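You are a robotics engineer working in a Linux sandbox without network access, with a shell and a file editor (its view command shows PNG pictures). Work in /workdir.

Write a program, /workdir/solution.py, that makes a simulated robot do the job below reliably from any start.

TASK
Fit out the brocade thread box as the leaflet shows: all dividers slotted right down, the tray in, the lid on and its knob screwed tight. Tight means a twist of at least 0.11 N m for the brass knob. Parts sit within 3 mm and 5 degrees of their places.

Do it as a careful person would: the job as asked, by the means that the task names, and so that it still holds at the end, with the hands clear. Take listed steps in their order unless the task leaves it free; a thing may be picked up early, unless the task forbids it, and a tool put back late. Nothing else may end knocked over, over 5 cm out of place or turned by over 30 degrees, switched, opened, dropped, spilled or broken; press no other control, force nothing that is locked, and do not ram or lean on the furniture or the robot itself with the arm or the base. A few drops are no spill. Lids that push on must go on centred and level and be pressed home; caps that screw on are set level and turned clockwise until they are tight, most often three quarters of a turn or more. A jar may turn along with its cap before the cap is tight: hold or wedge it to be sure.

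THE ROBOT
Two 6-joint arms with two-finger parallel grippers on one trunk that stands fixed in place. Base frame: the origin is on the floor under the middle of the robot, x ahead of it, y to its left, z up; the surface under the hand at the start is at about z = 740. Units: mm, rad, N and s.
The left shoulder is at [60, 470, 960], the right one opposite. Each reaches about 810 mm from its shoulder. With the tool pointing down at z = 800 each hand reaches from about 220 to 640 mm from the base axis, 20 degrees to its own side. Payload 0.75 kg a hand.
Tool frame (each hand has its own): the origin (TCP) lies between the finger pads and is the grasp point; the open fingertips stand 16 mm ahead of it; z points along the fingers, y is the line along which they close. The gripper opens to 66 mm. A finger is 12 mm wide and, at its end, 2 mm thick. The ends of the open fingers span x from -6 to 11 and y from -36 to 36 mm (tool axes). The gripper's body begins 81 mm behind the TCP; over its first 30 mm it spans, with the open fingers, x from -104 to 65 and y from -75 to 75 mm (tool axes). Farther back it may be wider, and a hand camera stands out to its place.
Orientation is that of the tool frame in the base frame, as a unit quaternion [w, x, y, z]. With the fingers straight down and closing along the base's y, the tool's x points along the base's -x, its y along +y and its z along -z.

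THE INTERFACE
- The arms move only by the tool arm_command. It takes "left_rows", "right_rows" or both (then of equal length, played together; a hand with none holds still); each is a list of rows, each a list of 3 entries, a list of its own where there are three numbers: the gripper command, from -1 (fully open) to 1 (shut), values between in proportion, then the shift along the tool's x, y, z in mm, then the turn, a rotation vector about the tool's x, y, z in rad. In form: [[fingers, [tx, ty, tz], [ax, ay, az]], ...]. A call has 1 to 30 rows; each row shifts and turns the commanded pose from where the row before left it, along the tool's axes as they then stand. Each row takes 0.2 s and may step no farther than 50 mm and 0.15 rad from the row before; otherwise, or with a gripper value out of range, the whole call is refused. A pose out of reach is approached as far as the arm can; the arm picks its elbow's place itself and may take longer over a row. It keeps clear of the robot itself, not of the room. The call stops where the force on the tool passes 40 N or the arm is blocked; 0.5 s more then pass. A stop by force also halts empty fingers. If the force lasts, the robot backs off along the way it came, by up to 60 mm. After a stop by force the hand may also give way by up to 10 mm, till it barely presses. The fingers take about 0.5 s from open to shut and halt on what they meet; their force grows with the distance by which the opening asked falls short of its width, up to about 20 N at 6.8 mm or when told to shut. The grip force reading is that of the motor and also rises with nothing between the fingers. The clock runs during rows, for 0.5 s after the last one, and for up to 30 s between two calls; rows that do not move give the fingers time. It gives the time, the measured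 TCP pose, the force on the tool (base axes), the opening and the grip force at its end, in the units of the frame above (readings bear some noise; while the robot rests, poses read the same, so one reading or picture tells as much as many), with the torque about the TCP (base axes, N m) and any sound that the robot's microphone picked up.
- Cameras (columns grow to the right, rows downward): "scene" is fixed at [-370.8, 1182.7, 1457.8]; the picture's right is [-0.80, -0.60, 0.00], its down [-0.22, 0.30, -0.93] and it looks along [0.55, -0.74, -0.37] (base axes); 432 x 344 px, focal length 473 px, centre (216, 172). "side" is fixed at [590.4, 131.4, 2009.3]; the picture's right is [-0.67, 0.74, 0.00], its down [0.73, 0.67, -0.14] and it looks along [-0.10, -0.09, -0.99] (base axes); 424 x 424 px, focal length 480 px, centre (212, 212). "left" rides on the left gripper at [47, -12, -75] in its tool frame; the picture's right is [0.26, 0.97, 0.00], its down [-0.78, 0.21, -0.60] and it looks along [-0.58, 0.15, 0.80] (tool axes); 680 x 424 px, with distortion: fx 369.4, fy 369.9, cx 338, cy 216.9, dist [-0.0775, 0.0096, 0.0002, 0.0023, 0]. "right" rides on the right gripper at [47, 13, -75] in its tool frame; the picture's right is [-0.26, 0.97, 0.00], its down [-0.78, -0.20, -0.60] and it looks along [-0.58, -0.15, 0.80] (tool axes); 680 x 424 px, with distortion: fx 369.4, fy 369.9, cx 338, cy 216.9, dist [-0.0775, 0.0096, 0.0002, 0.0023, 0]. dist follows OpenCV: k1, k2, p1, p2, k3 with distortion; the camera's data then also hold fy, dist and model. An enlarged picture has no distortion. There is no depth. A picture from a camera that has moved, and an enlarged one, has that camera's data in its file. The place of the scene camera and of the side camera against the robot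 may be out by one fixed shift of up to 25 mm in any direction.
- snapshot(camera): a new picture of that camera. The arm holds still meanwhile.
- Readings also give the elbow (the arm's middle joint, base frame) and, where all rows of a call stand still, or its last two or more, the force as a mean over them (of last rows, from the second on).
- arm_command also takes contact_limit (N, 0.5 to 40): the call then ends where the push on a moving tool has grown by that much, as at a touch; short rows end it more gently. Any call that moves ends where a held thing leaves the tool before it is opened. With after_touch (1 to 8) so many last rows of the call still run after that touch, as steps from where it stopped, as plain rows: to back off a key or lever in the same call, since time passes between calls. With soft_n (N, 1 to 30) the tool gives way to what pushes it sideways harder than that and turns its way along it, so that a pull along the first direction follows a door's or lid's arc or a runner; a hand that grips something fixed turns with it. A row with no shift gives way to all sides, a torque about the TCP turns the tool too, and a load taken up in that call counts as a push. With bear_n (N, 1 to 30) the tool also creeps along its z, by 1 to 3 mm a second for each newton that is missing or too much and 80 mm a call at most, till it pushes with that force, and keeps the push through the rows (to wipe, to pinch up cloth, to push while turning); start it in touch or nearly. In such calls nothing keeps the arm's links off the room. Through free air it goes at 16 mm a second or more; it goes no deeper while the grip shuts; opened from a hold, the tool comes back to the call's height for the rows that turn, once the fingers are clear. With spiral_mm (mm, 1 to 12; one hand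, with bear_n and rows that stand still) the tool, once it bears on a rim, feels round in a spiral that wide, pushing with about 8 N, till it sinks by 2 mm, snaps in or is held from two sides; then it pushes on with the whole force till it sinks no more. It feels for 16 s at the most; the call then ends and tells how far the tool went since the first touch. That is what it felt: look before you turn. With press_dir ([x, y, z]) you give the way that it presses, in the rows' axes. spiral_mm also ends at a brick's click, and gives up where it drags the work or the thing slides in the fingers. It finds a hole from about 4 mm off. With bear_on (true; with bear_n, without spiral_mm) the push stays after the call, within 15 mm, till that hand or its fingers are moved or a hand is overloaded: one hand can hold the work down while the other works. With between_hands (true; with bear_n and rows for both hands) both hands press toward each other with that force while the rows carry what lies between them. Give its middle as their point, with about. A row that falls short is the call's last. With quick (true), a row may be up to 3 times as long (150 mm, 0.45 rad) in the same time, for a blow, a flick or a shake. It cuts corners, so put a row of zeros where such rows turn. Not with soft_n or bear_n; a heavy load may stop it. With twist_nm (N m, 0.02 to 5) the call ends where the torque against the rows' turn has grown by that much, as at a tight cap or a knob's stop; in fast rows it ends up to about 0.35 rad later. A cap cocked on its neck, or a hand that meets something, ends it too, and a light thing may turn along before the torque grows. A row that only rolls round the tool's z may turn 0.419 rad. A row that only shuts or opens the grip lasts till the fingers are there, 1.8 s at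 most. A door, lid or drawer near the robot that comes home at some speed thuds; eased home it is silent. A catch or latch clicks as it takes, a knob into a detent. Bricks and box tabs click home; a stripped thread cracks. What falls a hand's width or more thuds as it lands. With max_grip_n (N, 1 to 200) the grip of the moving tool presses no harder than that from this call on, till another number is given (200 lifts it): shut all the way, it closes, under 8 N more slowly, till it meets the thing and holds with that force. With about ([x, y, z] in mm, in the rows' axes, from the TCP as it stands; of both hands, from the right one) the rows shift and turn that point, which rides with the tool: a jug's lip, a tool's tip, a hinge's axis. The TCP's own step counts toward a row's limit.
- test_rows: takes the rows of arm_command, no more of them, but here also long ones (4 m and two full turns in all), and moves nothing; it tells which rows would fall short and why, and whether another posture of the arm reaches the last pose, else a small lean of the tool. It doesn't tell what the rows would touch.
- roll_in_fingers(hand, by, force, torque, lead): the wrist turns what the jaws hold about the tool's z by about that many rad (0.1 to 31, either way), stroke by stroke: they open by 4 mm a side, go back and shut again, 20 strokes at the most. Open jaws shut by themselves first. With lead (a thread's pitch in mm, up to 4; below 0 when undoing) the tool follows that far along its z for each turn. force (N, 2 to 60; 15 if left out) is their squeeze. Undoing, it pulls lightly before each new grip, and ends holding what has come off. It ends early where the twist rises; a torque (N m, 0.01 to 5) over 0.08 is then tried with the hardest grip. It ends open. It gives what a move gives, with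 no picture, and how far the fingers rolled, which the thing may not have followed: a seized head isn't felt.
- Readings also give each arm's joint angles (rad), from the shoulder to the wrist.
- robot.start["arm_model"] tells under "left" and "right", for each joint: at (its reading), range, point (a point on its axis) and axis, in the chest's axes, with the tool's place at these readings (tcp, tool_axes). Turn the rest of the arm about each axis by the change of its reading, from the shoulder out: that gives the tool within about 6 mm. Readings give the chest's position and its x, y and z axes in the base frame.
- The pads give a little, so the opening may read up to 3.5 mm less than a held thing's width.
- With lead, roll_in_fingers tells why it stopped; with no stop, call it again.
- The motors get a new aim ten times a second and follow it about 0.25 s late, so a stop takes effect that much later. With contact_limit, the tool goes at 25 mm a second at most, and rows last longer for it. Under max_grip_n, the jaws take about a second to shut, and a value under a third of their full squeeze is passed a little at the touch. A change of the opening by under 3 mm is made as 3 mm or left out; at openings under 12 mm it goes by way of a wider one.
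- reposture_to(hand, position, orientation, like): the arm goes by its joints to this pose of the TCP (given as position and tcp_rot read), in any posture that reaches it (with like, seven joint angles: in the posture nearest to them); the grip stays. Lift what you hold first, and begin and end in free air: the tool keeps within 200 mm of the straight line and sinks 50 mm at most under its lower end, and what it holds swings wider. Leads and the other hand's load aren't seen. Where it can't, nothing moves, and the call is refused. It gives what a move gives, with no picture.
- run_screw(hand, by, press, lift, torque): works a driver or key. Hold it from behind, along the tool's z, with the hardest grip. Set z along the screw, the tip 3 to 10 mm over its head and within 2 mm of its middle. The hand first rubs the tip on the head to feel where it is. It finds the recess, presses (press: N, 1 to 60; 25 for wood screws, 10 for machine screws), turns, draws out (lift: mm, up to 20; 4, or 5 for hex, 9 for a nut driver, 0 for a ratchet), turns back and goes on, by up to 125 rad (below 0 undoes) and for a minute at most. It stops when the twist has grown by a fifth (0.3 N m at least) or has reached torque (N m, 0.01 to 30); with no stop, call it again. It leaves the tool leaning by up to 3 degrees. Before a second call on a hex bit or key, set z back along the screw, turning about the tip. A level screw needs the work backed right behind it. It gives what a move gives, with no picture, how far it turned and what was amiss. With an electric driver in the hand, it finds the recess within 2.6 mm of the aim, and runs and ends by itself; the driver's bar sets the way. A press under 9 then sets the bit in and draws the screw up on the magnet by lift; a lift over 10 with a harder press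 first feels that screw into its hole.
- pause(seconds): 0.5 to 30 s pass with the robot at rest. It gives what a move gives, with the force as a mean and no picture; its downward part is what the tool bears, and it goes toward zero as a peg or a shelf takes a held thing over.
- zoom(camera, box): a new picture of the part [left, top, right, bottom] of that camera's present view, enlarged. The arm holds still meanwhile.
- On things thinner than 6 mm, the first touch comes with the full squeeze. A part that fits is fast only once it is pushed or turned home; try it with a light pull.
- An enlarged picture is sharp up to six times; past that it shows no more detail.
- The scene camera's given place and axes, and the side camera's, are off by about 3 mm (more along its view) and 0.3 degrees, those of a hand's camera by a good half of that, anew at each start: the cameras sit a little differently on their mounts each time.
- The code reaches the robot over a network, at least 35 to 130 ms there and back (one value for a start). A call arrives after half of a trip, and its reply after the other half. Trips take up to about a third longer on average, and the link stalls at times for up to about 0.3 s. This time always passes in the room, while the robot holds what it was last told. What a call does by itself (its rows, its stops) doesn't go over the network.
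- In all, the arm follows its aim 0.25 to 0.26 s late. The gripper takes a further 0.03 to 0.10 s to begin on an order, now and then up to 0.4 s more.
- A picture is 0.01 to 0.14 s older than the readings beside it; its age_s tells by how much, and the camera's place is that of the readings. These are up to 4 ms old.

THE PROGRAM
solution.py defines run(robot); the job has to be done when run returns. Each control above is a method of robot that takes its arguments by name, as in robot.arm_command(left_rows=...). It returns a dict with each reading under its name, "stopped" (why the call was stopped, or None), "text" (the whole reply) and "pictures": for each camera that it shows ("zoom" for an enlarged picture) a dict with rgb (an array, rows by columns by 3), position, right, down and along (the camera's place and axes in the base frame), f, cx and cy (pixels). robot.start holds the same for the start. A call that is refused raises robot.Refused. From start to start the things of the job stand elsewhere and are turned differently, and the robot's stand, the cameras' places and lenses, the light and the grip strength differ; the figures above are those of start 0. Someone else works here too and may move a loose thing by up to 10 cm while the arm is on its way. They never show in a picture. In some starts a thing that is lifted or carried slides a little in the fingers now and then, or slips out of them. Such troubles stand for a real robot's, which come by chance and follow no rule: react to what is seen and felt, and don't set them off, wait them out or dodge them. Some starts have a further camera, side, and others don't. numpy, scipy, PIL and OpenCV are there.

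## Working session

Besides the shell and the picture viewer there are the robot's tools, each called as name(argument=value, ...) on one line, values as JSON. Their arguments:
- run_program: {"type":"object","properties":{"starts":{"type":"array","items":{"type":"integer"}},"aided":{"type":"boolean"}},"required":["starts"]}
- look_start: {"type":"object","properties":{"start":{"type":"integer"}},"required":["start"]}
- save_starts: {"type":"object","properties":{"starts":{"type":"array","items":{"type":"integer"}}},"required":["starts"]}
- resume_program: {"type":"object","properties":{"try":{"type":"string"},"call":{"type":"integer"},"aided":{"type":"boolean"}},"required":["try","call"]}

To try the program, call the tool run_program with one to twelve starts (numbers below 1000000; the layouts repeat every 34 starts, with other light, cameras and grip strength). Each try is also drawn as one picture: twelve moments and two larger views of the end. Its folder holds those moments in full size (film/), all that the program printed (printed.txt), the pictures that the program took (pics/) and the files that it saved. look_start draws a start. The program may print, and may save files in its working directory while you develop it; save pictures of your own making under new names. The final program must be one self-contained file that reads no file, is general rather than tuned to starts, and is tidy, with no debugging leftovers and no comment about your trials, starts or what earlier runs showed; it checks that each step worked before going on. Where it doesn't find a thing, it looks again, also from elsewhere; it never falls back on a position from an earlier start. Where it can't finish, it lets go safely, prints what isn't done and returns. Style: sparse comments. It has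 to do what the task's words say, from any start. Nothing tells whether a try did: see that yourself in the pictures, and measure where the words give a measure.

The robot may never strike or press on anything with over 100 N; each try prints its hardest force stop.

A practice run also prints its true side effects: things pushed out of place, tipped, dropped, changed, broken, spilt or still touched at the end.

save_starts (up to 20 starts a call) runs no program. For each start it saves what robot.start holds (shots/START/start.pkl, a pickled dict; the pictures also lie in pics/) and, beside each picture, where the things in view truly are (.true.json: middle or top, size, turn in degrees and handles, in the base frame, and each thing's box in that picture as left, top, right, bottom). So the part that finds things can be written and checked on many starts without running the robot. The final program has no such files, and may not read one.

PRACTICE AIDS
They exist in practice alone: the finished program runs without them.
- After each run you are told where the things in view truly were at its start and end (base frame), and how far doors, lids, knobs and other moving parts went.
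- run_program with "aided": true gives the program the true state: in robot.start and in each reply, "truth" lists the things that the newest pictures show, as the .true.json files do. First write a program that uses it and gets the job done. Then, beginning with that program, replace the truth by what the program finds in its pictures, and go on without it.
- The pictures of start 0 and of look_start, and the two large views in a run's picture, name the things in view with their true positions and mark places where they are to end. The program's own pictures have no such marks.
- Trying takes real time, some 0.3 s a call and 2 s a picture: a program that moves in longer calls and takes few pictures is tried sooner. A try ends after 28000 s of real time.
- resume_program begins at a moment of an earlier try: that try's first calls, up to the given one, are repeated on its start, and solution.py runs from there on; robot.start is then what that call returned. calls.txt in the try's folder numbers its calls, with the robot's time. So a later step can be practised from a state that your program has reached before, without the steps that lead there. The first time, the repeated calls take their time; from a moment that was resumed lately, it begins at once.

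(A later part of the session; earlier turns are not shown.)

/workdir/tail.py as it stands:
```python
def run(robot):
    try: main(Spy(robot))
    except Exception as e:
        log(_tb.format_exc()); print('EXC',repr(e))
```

View /tmp/m3.png

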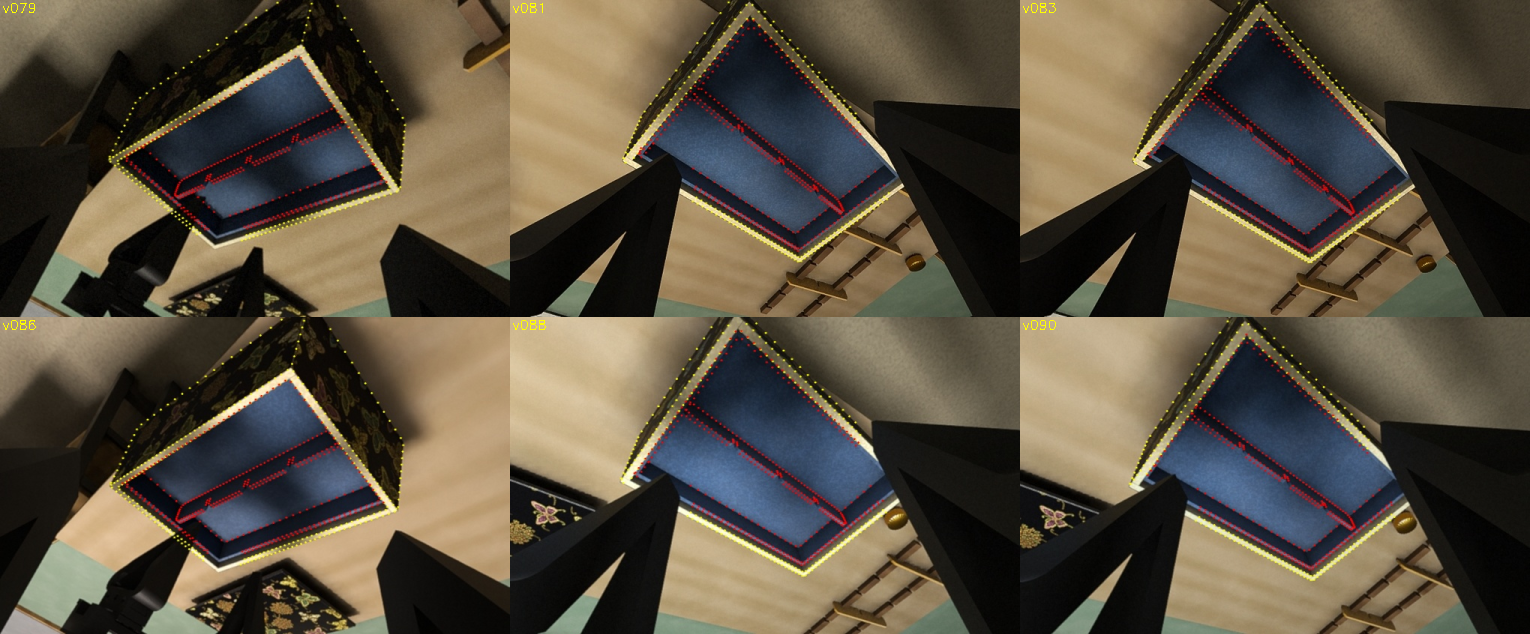

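```bash
cd /workdir && ls && wc -l src/*.py && cat mk.sh mkfinal.sh && diff -r src src_v15 | head -300
```

```text
__pycache__
begin.py
exp.py
exp2.py
exp3.py
exp4.py
exp5.py
exp6.py
exp7.py
exp8.py
exp9.py
exp_close.py
exp_cycle.py
exp_cycle2.py
exp_cycle3.py
exp_drop.py
exp_fin.py
exp_jam.py
exp_jerk.py
exp_kdrop.py
exp_knob.py
exp_low.py
exp_peek.py
exp_plumb.py
exp_rec.py
exp_right.py
exp_slip.py
final_a.py
final_b.py
final_c.py
lib0.py
mk.sh
mkfinal.sh
pics
probe.py
probe_tilt.py
runs
shots
solution.py
src
src_v1
src_v10
src_v11
src_v12
src_v13
src_v14
src_v15
src_v2
src_v3
src_v4
src_v5
src_v6
src_v7
src_v8
src_v9
src_v9_keep
start0
tail.py
tools
   113 src/a_geom.py
   192 src/b_shapes.py
   341 src/c_vision.py
   293 src/d_arm.py
   408 src/e_cell.py
   562 src/f_hands.py
   496 src/g_job.py
  2405 total
#!/bin/sh
# usage: mk.sh [expfile] [statefile]
cd /workdir; cat src/[a-g]_*.py tools/hook.py ${1:-exp.py} tail.py > solution.py
[ -n "$2" ] && echo "STATE='$(cat $2)'" >> solution.py
python3 -m py_compile solution.py
#!/bin/sh
cd /workdir; cat src/[a-g]_*.py | grep -v '#dev' > solution.py; python3 -m py_compile solution.py
diff -r src/c_vision.py src_v15/c_vision.py
223,234d222
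< def merits(view, shape, T, shifts, slack):
<     """How well the shape's edges meet the picture's when it is moved from T by each of the shifts."""
<     keep = np.flatnonzero(showing(shape, apply(inv(T), view.T[:3, 3]))[0])
<     keep = keep[::max(1, len(keep) // 80)]
<     P, w = apply(T, shape.points[keep]), shape.weights[keep]
<     d = view.project(P + shape.tangents[keep] @ T[:3, :3].T) - view.project(P)
<     way = np.rint(np.arctan2(d[:, 0], -d[:, 1]) * 8 / np.pi).astype(int) % 8
<     uv = view.project(P + shifts[:, None])
<     x, y = np.clip(np.rint(uv), 0, [view.w - 1, view.h - 1]).astype(int).transpose(2, 0, 1)
<     return (edge_maps(view, slack)[way, y, x] * view.clear(uv)) @ w / max(w.sum(), 1e-6)
< 
< 
239c227
<     found = []
---
>     maps, found = edge_maps(view, slack), []
242c230,238
<         score = merits(view, shape, turned(shifts.mean(0), turn) @ lie, shifts - shifts.mean(0), slack)
---
>         T = turned(shifts.mean(0), turn) @ lie
>         keep = np.flatnonzero(showing(shape, apply(inv(T), view.T[:3, 3]))[0])
>         keep = keep[::max(1, len(keep) // 80)]
>         P, w = apply(T, shape.points[keep]), shape.weights[keep]
>         d = view.project(P + shape.tangents[keep] @ T[:3, :3].T) - view.project(P)
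>         way = np.rint(np.arctan2(d[:, 0], -d[:, 1]) * 8 / np.pi).astype(int) % 8
>         uv = view.project(P + (shifts - shifts.mean(0))[:, None])
>         x, y = np.clip(np.rint(uv), 0, [view.w - 1, view.h - 1]).astype(int).transpose(2, 0, 1)
>         score = (maps[way, y, x] * view.clear(uv)) @ w / w.sum()
diff -r src/e_cell.py src_v15/e_cell.py
15d14
< DROPPED = spread([6., 6., 7.], [5., 5., 3.])
162,164c161,163
<     def standing(self, view, thing, near=None):
<         """The upright poses that a view suggests for a thing."""
<         step, turn, slack, *_ = SEARCH[thing.kind]
---
>     def spot(self, view, thing, near=None):
>         """The pose at which a view best shows a thing standing on the board, or None."""
>         step, turn, slack, score, count, tinted = SEARCH[thing.kind]
171,199c170,178
<         high = spots[:, 2] > self.floor + LID_REST + 1
<         return [T for places in (spots[~high], spots[high])
<                 for T in islice(sweep(view, thing.shape, places, np.radians(np.arange(0, 180, turn)), slack), 8)]
< 
<     def propped(self, view, thing):
<         """The poses that a view suggests for a thing that leans on the box."""
<         rim, found = self.box.corners()[1::2], []
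<         for way, slope, turn in product(np.radians(np.arange(0, 360, 15)), np.radians([20, 26, 34, 44, 56]), np.arange(20) * np.pi / 20):
<             R = rot([0, 0, yaw_of(self.box.T) + way]) @ rot([0, slope, 0])
<             T = pose(rim[(rim @ R[:, 2]).argmax()], R @ rot([0, 0, turn]))
<             T = pose(R[:, 0] * (apply(T, thing.shape.corners)[:, 2].min() - self.floor) / np.sin(slope)) @ T
<             shifts = np.outer(np.arange(-100, 101, 10) + (self.box.p - T[:3, 3]) @ R[:, 1], R[:, 1])
<             score = merits(view, thing.shape, T, shifts, SEARCH[thing.kind][2])
<             found.append((score.max(), pose(shifts[score.argmax()]) @ T))
<         return [T for _, T in sorted(found, key=lambda f: -f[0])[:10]]
< 
<     def likeliest(self, view, thing, fits):
<         """The pose of the best of these fits that has the thing's colour, or None."""
<         *_, score, count, tinted = SEARCH[thing.kind]
<         for found in sorted(fits, key=lambda f: -f.score * f.count):
<             if found.good(score, count) and (thing.shape.hue is None or tint(view, thing.shape, found.T) @ thing.shape.hue > tinted):
<                 return found.T
<         return None
< 
<     def spot(self, view, thing, near=None):
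<         """The pose at which a view best shows a thing standing on the board, or None."""
<         step, turn, *_ = SEARCH[thing.kind]
<         own, camera = (.6 * step, min(.6 * turn, 4)), (3., .8) if self.places else (6., 2.)
<         return self.likeliest(view, thing, [self.measure(view, thing, own, camera, T=T) for T in self.standing(view, thing, near)])
---
>         best, high = Fit(None, None), spots[:, 2] > self.floor + LID_REST + 1
>         for places in (spots[~high], spots[high]):
>             for T in islice(sweep(view, thing.shape, places, np.radians(np.arange(0, 180, turn)), slack), 8):
>                 found = self.measure(view, thing, (.6 * step, min(.6 * turn, 4)), (3., .8) if self.places else (6., 2.), T=T)
>                 if not found.good(score, count) or found.score * found.count <= best.score * best.count:
>                     continue
>                 if thing.shape.hue is None or tint(view, thing.shape, found.T) @ thing.shape.hue > tinted:
>                     best = found
>         return best.T
224,244d202
< 
<     def best_dropped(self, views, thing, poses):
<         return self.likeliest(views[0], thing, [self.measure(views[0], thing, DROPPED, T=T, more=views[1:]) for T in poses])
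< 
<     def find_dropped(self, thing):
<         """Finds the tray or the lid after a fall; either may lie aslant, on the box or in it."""
<         seat = self.box.T @ SEATS[thing.kind][0]
<         for view in self.searching(thing, ()):
<             T = self.best_dropped([view], thing, [seat] + self.standing(view, thing) + self.propped(view, thing))
<             log('DROPPED?', view.n, None if T is None else show(T))  #dev
<             if T is not None:
<                 p, corners = T[:3, 3], apply(T, 1.3 * thing.shape.corners)
<                 views = [self.survey(self.nearer(p), p, turn, 400, steep, corners) for turn, steep in ((-25, 68), (25, 50))]
<                 T = self.best_dropped(views, thing, [T] * 3)
<             if T is not None:
<                 heights = apply(T, thing.shape.corners - thing.shape.corners[0, 2] * UP)[::2, 2] - self.ground(thing, T[None, :3, 3])
<                 thing.resting = np.abs(heights).max() < 5
<                 thing.put(self.grounded(views[0], thing, T) if thing.resting else T)
<                 log('DROPPED IS', show(T), heights, [(a['centre'], a['tilt'], a['yaw'], a['foot_top_z']) for k, _, a in true_things() if k == thing.kind], np.round(apply(T, (0, 0, {'lid': 10, 'tray': 13}[thing.kind])), 1))  #dev
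<                 return
<         raise Trouble(f'the {thing.kind} was not found again')
diff -r src/g_job.py src_v15/g_job.py
223c223
<                 if part.done or attempt():
---
>                 if attempt():
245,259c245,246
<             self.find_dropped(part)
<             part.done = self.fell_home(part)
< 
<     def fell_home(self, part):
<         """Whether the tray or the lid has dropped into its seat."""
<         seat = min(turns_of(part.kind, SEATS[part.kind][0]), key=lambda s: abs(wrap(yaw_of(self.box.T @ s) - yaw_of(part.T))))
<         if np.abs(apply(self.box.T @ seat, part.shape.corners) - part.corners()).max() > 9:
<             return False
<         part.attach(self.box)
<         part.resting = False
<         if part is self.lid:
<             return self.lid_seated()
<         self.park(self.right)
<         self.watch(self.left)
<         return self.seated(self.right, part, seat)
---
>             part.resting = True
>             self.find(part)
```

```bash
cd /workdir && cat src/g_job.py
```

```text
# ---------------------------------------------------------------- the job

# The near end of the rack's outer rail, by which the board is drawn, and the radius at which its friction acts.
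STUB, DRAG_RADIUS = np.array([RAILS_AT[0], -156., 3.]), 235.
# The room that the hands need between the box and other things.
ROOM = {'long': 22., 'cross': 22., 'low': 22., 'tray': 12., 'lid': 12., 'knob': 38., 'rack': 10.}


class Job(Hands):
    """Brings the work within reach and fits the parts."""

    def __init__(self, robot):
        super().__init__(robot)
        self.parts, self.drawn = [], []

    def base_of(self, part):
        return {'low': self.tray, 'knob': self.lid}.get(part.kind, self.box)

    def seats_in_box(self, part):
        """The poses that a part may have in the finished box."""
        base, seat = self.base_of(part), SEATS[part.kind][self.of_kind(part.kind).index(part)]
        return turns_of(part.kind, seat if base is self.box else SEATS[base.kind][0] @ seat)

    def efforts(self, kind, starts, ends, upright=False):
        """What it costs to take a part from a start to one of the ends, by [start,] arm, end and grasp."""
        grasps, costs = grasps_of(kind, upright)
        return np.stack([costs + arm.strain(starts[..., None, None, :, :] @ grasps, 30)
                         + arm.strain(ends[..., None, :, :] @ grasps, HOLDS[kind][4]) for arm in self.arms], -3)

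    def at_stud(self, part):
        return np.linalg.norm((part.p - self.lid.p)[:2]) < 9

    def barred(self, part, upright=False):
        """For each grasp, infinite if the hand would meet another thing on its way there, else zero."""
        _, depth, width, _, _ = HOLDS[part.hold]
        points = np.vstack([apply(t.T, t.shape.points) for t in self.things if t is not part and t.carrier is not part
                            and not (part.hold in DIVIDERS and t.kind in (*DIVIDERS, 'rack') and not t.done)])
        if not self.at_stud(part):
            points = np.vstack([points, apply(self.lid.T, (LID[2] + STUD) * UP)])
        points = points[np.linalg.norm(points - part.p, axis=1) < 260]
        return np.array([np.inf if clashes(T, width + 14, points) or clashes(raised(T, depth + 40), OPEN, points) else 0
                         for T in part.T @ grasps_of(part.hold, upright)[0]])

    def choose(self, part, ends, upright=False):
        """The best arm, grasp and end for taking a part to one of the ends, or None."""
        costs = self.efforts(part.hold, part.T, ends, upright) + self.barred(part, upright)
        grasps = grasps_of(part.hold, upright)[0]
        for index in np.argsort(costs, axis=None)[:np.isfinite(costs).sum()]:
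            a, end, g = np.unravel_index(index, costs.shape)
            arm, T, U = self.arms[a], part.T @ grasps[g], ends[end] @ grasps[g]
            if arm.can(T, U, *[arm.drawn_in(raised(V, 130)) for V in (T, U)]):
                log('=====', part.kind, arm.name, 'cost %.1f' % costs[a, end, g], 'lean %.0f' % (180 - tilt_of(grasps[g])))  #dev
                return arm, grasps[g], end
        return None

    def board_path(self, shift):
        """The poses that the rack goes through when its stub is drawn by that shift."""
        path, n = [self.rack.T], int(np.linalg.norm(shift) / 40) + 1
        for _ in range(n):
            stub = apply(path[-1], STUB)
            r = stub - apply(path[-1], np.r_[BOARD.mean(0), STUB[2]])
            turn = np.cross(r, shift / n) / (DRAG_RADIUS ** 2 + r @ r)
            path.append(pose(shift / n) @ about(stub, turn) @ path[-1])
        return path

    def pick_cost(self, M):
        """How ill the parts would lie for the arms after a displacement M."""
        total = 0
        for part in self.parts:
            grasps, costs = grasps_of(part.hold)
            total += min((costs + arm.strain(M @ part.T @ grasps, 30)).min() for arm in self.arms)
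        return total

    def draw_board(self):
        """Draws the board nearer if the parts on it are too far out."""
        home, shifts = self.rack.T, grid((-160, -40), (-15, 101), 20)
        paths = [(np.linalg.norm(shift) / 4 + 25, self.board_path(shift)) for shift in shifts]
        paths.sort(key=lambda o: o[0] + self.pick_cost(o[1][-1] @ inv(home)))
        options = []
        for cost, path in [(0, [home])] + paths:
            self.rack.put(path[-1])
            if np.isfinite(self.pick_cost(np.eye(4))):
                options.append((cost + self.box_places()[0][0], path))
            if sum(np.isfinite(o[0]) for o in options) > 4:
                break
        self.rack.put(home)
        cost, path = min(options, key=lambda o: o[0], default=(0, [home]))
        log('draw', cost, [round(o[0]) for o in options if np.isfinite(o[0])], show(path[-1] @ inv(path[0])), apply(path[-1], STUB) - apply(path[0], STUB))  #dev
        if len(path) > 1:
            self.drawn = path
            self.move_board(path[1:])
            on_board = self.box.rel
            self.locate(self.box)
            self.rack.put(self.box.T @ inv(on_board))
            self.box.rel = on_board

    def move_board(self, path):
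        grasp = pinch(STUB, np.pi / 2, 0)
        arm = self.nearer(self.rack.p)
        self.park(arm.mate)
        view = self.survey(arm, apply(self.rack.T, (0, -80, 0)), 0, 330)
        found = self.measure(view, self.rack, (3., 1.), (1., .3))
        if found.good(.45, 40):
            grasp = inv(self.rack.T) @ self.grounded(view, self.rack, found.T) @ grasp
        self.drag(arm, self.rack, grasp, RAIL[0], path)

    def locate(self, thing):
        """Measures a standing thing that has been moved."""
        view = self.survey(self.nearer(thing.p), thing.p, 0, 400)
        found = self.measure(view, thing, (8., 4.), tries=4)
        if found.good(*SEARCH[thing.kind][3:5]):
            thing.put(self.grounded(view, thing, found.T))
        else:
            self.find(thing, [view])

    def fitting_costs(self, places):
        """What it costs to fit all parts with the box at each of these places."""
        total = np.zeros(len(places))
        for part in self.parts:
            open_ = np.isfinite(total)
            ends, upright = places[open_, None] @ self.seats_in_box(part), part is self.knob
            costs = self.efforts(part.kind, part.T, ends, upright).min((1, 2, 3))
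            if part is self.knob:
                grasps = grasps_of('knob', True)[0]
                costs = np.min([costs] + [arm.strain(ends[:, :1] @ grasps, 30).min(1) + 30 for arm in self.arms], 0)
            total[open_] += costs
        return total

    def box_places(self):
        """The places that the box can be slid to, with their costs, best first; None stands for where it is."""
        box = self.box
        options = [(self.fitting_costs(box.T[None])[0], None)]
        shifts = grid((-260, -200), (30, 200), 12)
        shifts = shifts[self.inside(box.p + shifts) > 45]
        for turn in np.radians([-24, -12, 0, 12, 24]):
            free, knob_free = np.ones((2, len(shifts)), bool)
            for share in (.25, .5, .75, 1):
                ghost = Thing('box', box.T @ turned((0, 0, 0), turn * share))
                for thing in self.things:
                    if thing is not box:
                        mask = knob_free if thing is self.knob else free
                        mask &= gap(ghost, thing, share * shifts) > (ROOM[thing.kind] if share == 1 else 6)
            places = shifted(ghost.T, shifts[free])
            costs = self.fitting_costs(places) + 20 + 20 * ~knob_free[free] + np.linalg.norm(shifts[free], axis=1) / 25
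            options += zip(costs + abs(turn) * 12 + np.maximum(70 - self.inside(places[:, :3, 3]), 0) / 4, places)
        return sorted(options, key=lambda o: o[0])

    def wall_hold(self, to):
        """The best arm and grasp on a wall for sliding the box to that pose, or None."""
        way, options = unit(offset(self.box.T, to)[:3]), []
        for yaw, side, shift, lean in product(np.arange(4) * np.pi / 2, (1, -1), (0, -20, -40), (10, 22, 34)):
            along, out = rot([0, 0, yaw]).T[:2]
            point = side * out * (BOX - WALL) / 2 + shift * along + (BOX[2] - 18) * UP
            grasp = pinch(point, yaw, lean)
            for arm in self.arms:
                cost = arm.strain(np.array([self.box.T, to]) @ grasp, 26).sum() + abs(np.cross(point, way)[2]) + lean / 2
                options += [(cost, arm, grasp)] if np.isfinite(cost) else []
        options.sort(key=lambda o: o[0])
        return next(((arm, grasp) for _, arm, grasp in options if arm.can(self.box.T @ grasp, to @ grasp)), None)

    def slide_box(self):
        """Slides the box to where both arms reach it; false if it is there already."""
        for cost, to in self.box_places():
            log('box place', cost, None if to is None else show(to))  #dev
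            if not np.isfinite(cost):
                raise Trouble('there is no place for the box from which all parts are within reach')
            if to is None:
                return False
            if self.wall_hold(to):
                break
        knob, ghosts = self.knob, [Thing('box', between(self.box.T, to, s)) for s in np.linspace(0, 1, 7)]
        for hops in range(4):
            clear = min(gap(ghost, knob) for ghost in ghosts) > 5 and gap(ghosts[-1], knob) > ROOM['knob'] - 8
            handy = np.isfinite(self.efforts('knob', knob.T, to @ self.seats_in_box(knob), True)).any()
            if clear and (handy or hops > 1):
                arm, grasp = self.wall_hold(to)
                self.park(arm.mate)
                self.drag(arm, self.box, grasp, WALL, [to])
                self.locate(self.box)
                return True
            self.retry(knob, lambda: self.set_aside(knob, ghosts))
        raise Trouble('the knob stays in the way of the box')

    def set_aside(self, part, boxes):
        """Moves a part to a spot clear of the boxes from which it can be fitted to the last, or toward such a spot."""
        spots = grid((200, -600), (820, 560), 15, self.floor)
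        spots = spots[self.inside(spots) > (27 if part is self.knob else 45)]
        others = [t for t in self.things if t is not part and not t.done] + [self.rest]
        seats, upright = boxes[-1].T @ self.seats_in_box(part), part is self.knob
        fittings = seats[:, None] @ grasps_of(part.kind, upright)[0]
        fitters = [arm for arm in self.arms if np.isfinite(arm.strain(fittings, 30)).any()]
        options, barred, (grasps, leans) = [], self.barred(part), grasps_of(part.hold)
        for turn in np.arange(8) * np.pi / 4:
            ghost = Thing(part.kind, turned((0, 0, 0), turn))
            room = np.min([gap(ghost, t, spots) - (25 if t is self.box else 0) for t in others], 0)
            free, places, room = spots[room > 12], shifted(ghost.T, spots[room > 12]), room[room > 12]
            later = self.efforts(part.kind, places, seats, upright).min((1, 2, 3))
            margin = np.min([gap(ghost, box, free) for box in boxes] + [gap(ghost, boxes[-1], free) - 25], 0)
            later[margin < 15] = np.inf
            later += np.maximum(40 - margin, 0) / 2
            for arm in fitters:
                leeway = gap(ghost, self.box, free + 90 * unit((arm.shoulder - free) * [1, 1, 0]))
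                relay = 60 + (leans + arm.strain(places[:, None] @ grasps, 30)).min(1)
                later = np.where(leeway > 45, np.minimum(later, relay), later)
            costs = (self.efforts(part.hold, part.T, places) + barred).min((0, 2)) + later
            options += zip(costs + np.maximum(40 - room, 0) / 2, places)
        for cost, T in sorted(options, key=lambda o: o[0])[:40]:
            way = np.isfinite(cost) and self.choose(part, T[None])
            if way:
                log('aside', cost, show(T))  #dev
                self.park(way[0].mate)
                self.take(way[0], part, way[1])
                self.set_down(way[0], part, T)
                return True
        raise Trouble(f'the {part.kind} is out of reach')

    def retry(self, part, attempt):
        """Repeats an attempt till it works, and looks for the part again whenever it was lost."""
        for _ in range(12 if part is self.knob else 6):
            try:
                if part.done or attempt():
                    return
            except Lost as lost:
                log('LOST', lost)  #dev
                print(f'Looking for the {part.kind} again: {lost}.')
                self.recover(part)
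        raise Trouble(f'the {part.kind} could not be fitted')

    def recover(self, part):
        if part.carrier is not self.rack:
            part.attach(self.rack)
        for arm in self.arms:
            if arm.T[2, 3] < CLEAR - 20:
                arm.grip(HOLDS[part.hold][2] + 14)
                self.leave(arm)
            arm.width = OPEN
        if part.kind in DIVIDERS:
            part.hold = part.kind
            self.find_fallen(part)
        elif part is self.knob:
            self.find_knob()
        else:
            self.find_dropped(part)
            part.done = self.fell_home(part)

    def fell_home(self, part):
        """Whether the tray or the lid has dropped into its seat."""
        seat = min(turns_of(part.kind, SEATS[part.kind][0]), key=lambda s: abs(wrap(yaw_of(self.box.T @ s) - yaw_of(part.T))))
        if np.abs(apply(self.box.T @ seat, part.shape.corners) - part.corners()).max() > 9:
            return False
        part.attach(self.box)
        part.resting = False
        if part is self.lid:
            return self.lid_seated()
        self.park(self.right)
        self.watch(self.left)
        return self.seated(self.right, part, seat)

    def take_lying(self, arm, card, grasp):
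        """Lifts a lying divider by its edges and takes it back from the other hand by that grasp.

        If the fingers have no room beside it, it is only pushed clear, and the result is false."""
        card.hold, lying = card.kind + BY_EDGES, card.T
        grasps, costs = grasps_of(card.hold)
        costs = costs + arm.strain(lying @ grasps, 30) + np.where((lying @ grasps)[:, 2, 2] < -.75, 0, np.inf)
        for shift in sorted(grid((-28, -28), (29, 29), 7), key=np.linalg.norm):
            card.put(pose(shift) @ lying)
            free = costs + self.barred(card)
            if np.isfinite(free).any():
                break
        else:
            raise Trouble(f'a fallen {card.kind} divider cannot be reached')
        card.put(lying)
        log('lying', shift, free.min(), grasps[free.argmin()][:3, 3])  #dev
        self.park(arm.mate)
        if shift.any():
            self.push(arm, card.middle + CARD / 2 * UP, lying @ grasps[costs.argmin()], 3., shift + 4 * unit(shift))
            self.recover(card)
            return False
        self.take(arm, card, grasps[free.argmin()])
        self.hand_over(card, end_grasp(card.kind))
        self.hand_over(card, grasp)
        return True

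    def right_knob(self, knob):
        """Turns a toppled knob to its next resting state and sets it on the lid, or only moves it to where that can be done."""
        tilt = KNOB_RESTS[knob.hold]
        spots = [apply(self.lid.T, (x, y, LID[2])) for x, y in product((-62, -40, 0, 40, 62), (-36, 0, 36)) if x or y]
        places = np.array([turned(p, yaw) for p, yaw in product(spots, np.arange(12) * np.pi / 6)])
        turn = toppled(max(tilt - LEANS[0] + LEANS[1], 0)) @ inv(toppled(tilt))
        ends, then = places @ turn, 'sideways knob' if tilt > 90 else 'knob'
        way = self.choose(knob, ends, True)
        if way is None:
            costs = self.efforts(knob.hold, places, places[:, None] @ turn, True).min((1, 2, 3))
            ends, then = places[costs < costs.min() + 10], knob.hold
            way = self.choose(knob, ends)
        if way is None:
            return self.set_aside(knob, [self.box])
        arm, grasp, i = way
        self.park(arm.mate)
        self.take(arm, knob, grasp)
        change = toppled(tilt) @ inv(toppled(KNOB_RESTS[then]))
        knob.hold, knob.rel = then, knob.rel @ change
        self.set_down(arm, knob, ends[i] @ change)

    def fit_knob(self, knob):
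        if KNOB_RESTS[knob.hold]:
            self.right_knob(knob)
            if not self.knob_near(knob.p):
                raise Lost('the knob has rolled away')
            return False
        lid, seats = self.lid, turns_of('knob', SEATS['knob'][0])
        way = self.choose(knob, lid.T @ seats, True)
        if way is None:
            return not self.set_aside(knob, [self.box])
        arm, grasp, i = way
        self.park(arm.mate)
        if not self.at_stud(knob):
            self.take(arm, knob, grasp)
        self.approach(arm, lid.T @ raised(seats[i], 45) @ grasp)
        self.screw_on(arm, knob, lid, seats[i])
        knob.done = True
        return True

    def fit_part(self, part):
        if part is self.knob:
            return self.fit_knob(part)
        base = self.base_of(part)
        taken = [t.p for t in self.of_kind(part.kind) if t.done and t is not part]
        free = [s for s in SEATS[part.kind] if all(np.linalg.norm(apply(base.T, s[:3, 3]) - p) > 15 for p in taken)]
        # The seats farthest from the watching hand come first, so that no divider hides the next.
        watcher = self.nearer(part.p).mate.shoulder
        seats = turns_of(part.kind, max(free, key=lambda s: np.linalg.norm(apply(base.T, s[:3, 3]) - watcher)))
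        lying = part.kind in DIVIDERS and part.T[2, 2] < .85
        way = self.choose(Thing(part.kind, level(part.T)) if lying else part, base.T @ seats)
        if way is None:
            if part is not self.tray:
                raise Trouble(f'the {part.kind} is out of reach')
            return not self.set_aside(part, [self.box])
        arm, grasp, i = way
        if lying and not self.take_lying(arm, part, grasp):
            return False
        self.watch(arm.mate)
        if not lying:
            self.take(arm, part, grasp)
        place = {'tray': self.lower_in, 'lid': self.put_lid}.get(part.kind, self.slot_in)
        try:
            place(arm, part, base, seats[i])
        except Slipped:
            if np.linalg.norm((part.p - apply(base.T, seats[i][:3, 3]))[:2]) > 15:
                raise
            self.let_go(arm, part, base, seats[i])
            self.leave(arm)
        if part is self.lid:
            return self.lid_seated()
        part.done = self.seated(arm, part, seats[i]) or part.kind in DIVIDERS and self.press_home(arm, part, seats[i], grasp)
        return part.done

    def press_home(self, arm, card, seat, grasp):
        """Presses on the middle of a divider that has stuck in its slots; true once it is right down."""
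        for force in (3., 6., 9.):
            if card.rel[2, 3] > ENTRIES[card.kind][0] - 1 or card.rel[2, 2] < .95:
                break
            T = card.carrier.T @ raised(seat, card.rel[2, 3] - seat[2, 3])
            self.push(arm, apply(T, DIVIDERS[card.kind][1] * UP), T @ grasp, force)
            if self.seated(arm, card, seat):
                return True
        return False

    def seated(self, arm, part, seat):
        """Looks whether a divider or the tray is right down: with the other hand's camera and, in doubt, with its own."""
        near, wide = spread([1, 1, 3], [1, 1, 2]), spread([3, 3, 12], [7, 7, 3])
        for eye, own in ((arm.mate, near), (arm, near), (arm, wide)):
            if eye is arm:
                self.survey(arm, self.box.p, 0, 330)
            part.rel = seat
            seen = self.sight(eye, part.carrier, part, own)
            miss = apply(inv(seat) @ part.rel, part.shape.corners) - part.shape.corners
            log('SEATED?', part.kind, seen, miss.min(0), miss.max(0))  #dev
            if seen and (miss < 3.5).all() and (miss > [-3.5, -3.5, -6]).all():
                part.rel = seat
                return True
            if seen and eye is arm:
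                return False
        raise Lost(f'the {part.kind} is not in its seat')

    def lean_of(self, eye, card):
        """How many degrees a low divider leans in its slot."""
        seat = card.rel
        self.sight(eye, self.tray, card, ROCKING)
        lean, card.rel = abs(np.degrees(offset(seat, card.rel)[3])), seat
        log('LEAN OF', np.round(card.p), round(lean, 1))  #dev
        return lean

    def plumb(self, cards):
        """Straightens the low dividers that were tipped while their neighbours went in."""
        eye = cards[-1].last_grasp[0].mate
        for _ in range(5):
            self.park(eye.mate)
            self.watch(eye)
            leans = [self.lean_of(eye, card) for card in cards]
            if max(leans) < 2.5:
                return
            card = cards[np.argmax(leans)]
            arm, hold = card.last_grasp
            eye, over = arm.mate, raised(card.T @ hold, 35)
            self.watch(eye)
            self.approach(arm, over)
            arm.settle(over, 10, (2, 2, 3, 1, 1, 1), 2)
            self.straighten(arm, card, hold)
            self.leave(arm)
        print('A low divider may still lean in its slot.')

    def lid_seated(self):
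        """Looks from both sides whether all corners of the lid are down."""
        box, lid = self.box, self.lid
        if lid.carrier is not box:
            return False
        seat = min(turns_of('lid', SEATS['lid'][0]), key=lambda s: abs(wrap(yaw_of(s) - yaw_of(lid.rel))))
        seen, places = [], []
        for eye in sorted(self.arms, key=lambda arm: arm is not self.watched):
            self.park(eye.mate)
            self.watch(eye, 50, 18)
            lid.rel = seat
            if self.sight(eye, box, lid, spread([1, 1, 3], [1.5, 1.5, .5])):
                seen.append(lid.rel)
            places.append(level(box.T, BOX[2]))
        box.put(between(*places, .5))
        if not seen:
            raise Lost('the lid is not on the box')
        heights = [(apply(T, lid.shape.corners) - apply(seat, lid.shape.corners))[:, 2].max() for T in seen]
        log('LID?', np.round(heights, 1), show(places[0]), show(places[1]))  #dev
        lid.done = np.mean(heights) < 4.3
        lid.rel = seat if lid.done else between(seen[0], seen[-1], .5)
        return lid.done

    def work(self):
        self.look_around()
        self.parts = [t for kind in SEATS for t in self.of_kind(kind)]
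        checkpoint(self, 'looked')  #dev
        self.arrange()
        self.fit_all()

    def arrange(self):
        self.draw_board()
        for _ in range(3):
            if not self.slide_box():
                break
        if np.linalg.norm(self.box.p - self.places[0][:3, 3]) > 60:
            self.calibrate()

    def fit_all(self):
        for part in self.parts:
            if not part.done:
                checkpoint(self, part.kind)  #dev
                if part is self.lid:
                    self.plumb(self.of_kind('low'))
                self.retry(part, lambda: self.fit_part(part))
        self.lid.hold, self.lid.done = 'lid by knob', False
        self.retry(self.lid, lambda: self.lid_seated() or self.fit_part(self.lid))
        checkpoint(self, 'end')  #dev

    def free_hand(self, arm):
        for part in self.things:
            if part.carrier is arm and arm.load:
                self.set_down(arm, part, part.origin)
        if arm.T[2, 3] < CLEAR - 20:
            arm.grip(min(arm.opening + 11, OPEN))
            self.leave(arm)

    def tidy_up(self):
        """Lets go of everything, pushes the board back and takes the hands away."""
        steps = [(self.free_hand, arm) for arm in self.arms]
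        if self.drawn:
            steps.append((self.move_board, self.drawn[-2::-1]))
        for step, argument in steps + [(self.park, arm) for arm in self.arms]:
            try:
                step(argument)
            except Exception as trouble:
                log('TIDY', trouble)  #dev
                print('While tidying up:', trouble)


def run(robot):
    job = Job(robot)
    try:
        job.work()
    except Exception as trouble:
        log(_tb.format_exc())  #dev
        print('Stopped:', trouble)
    job.tidy_up()
    leans(job, 'tidied')  #dev
    left = [part.kind for part in job.parts if not part.done] if job.parts else list(SEATS)
    print('Not fitted: ' + ', '.join(left) if left else 'All parts are fitted and the knob is tight.')
```

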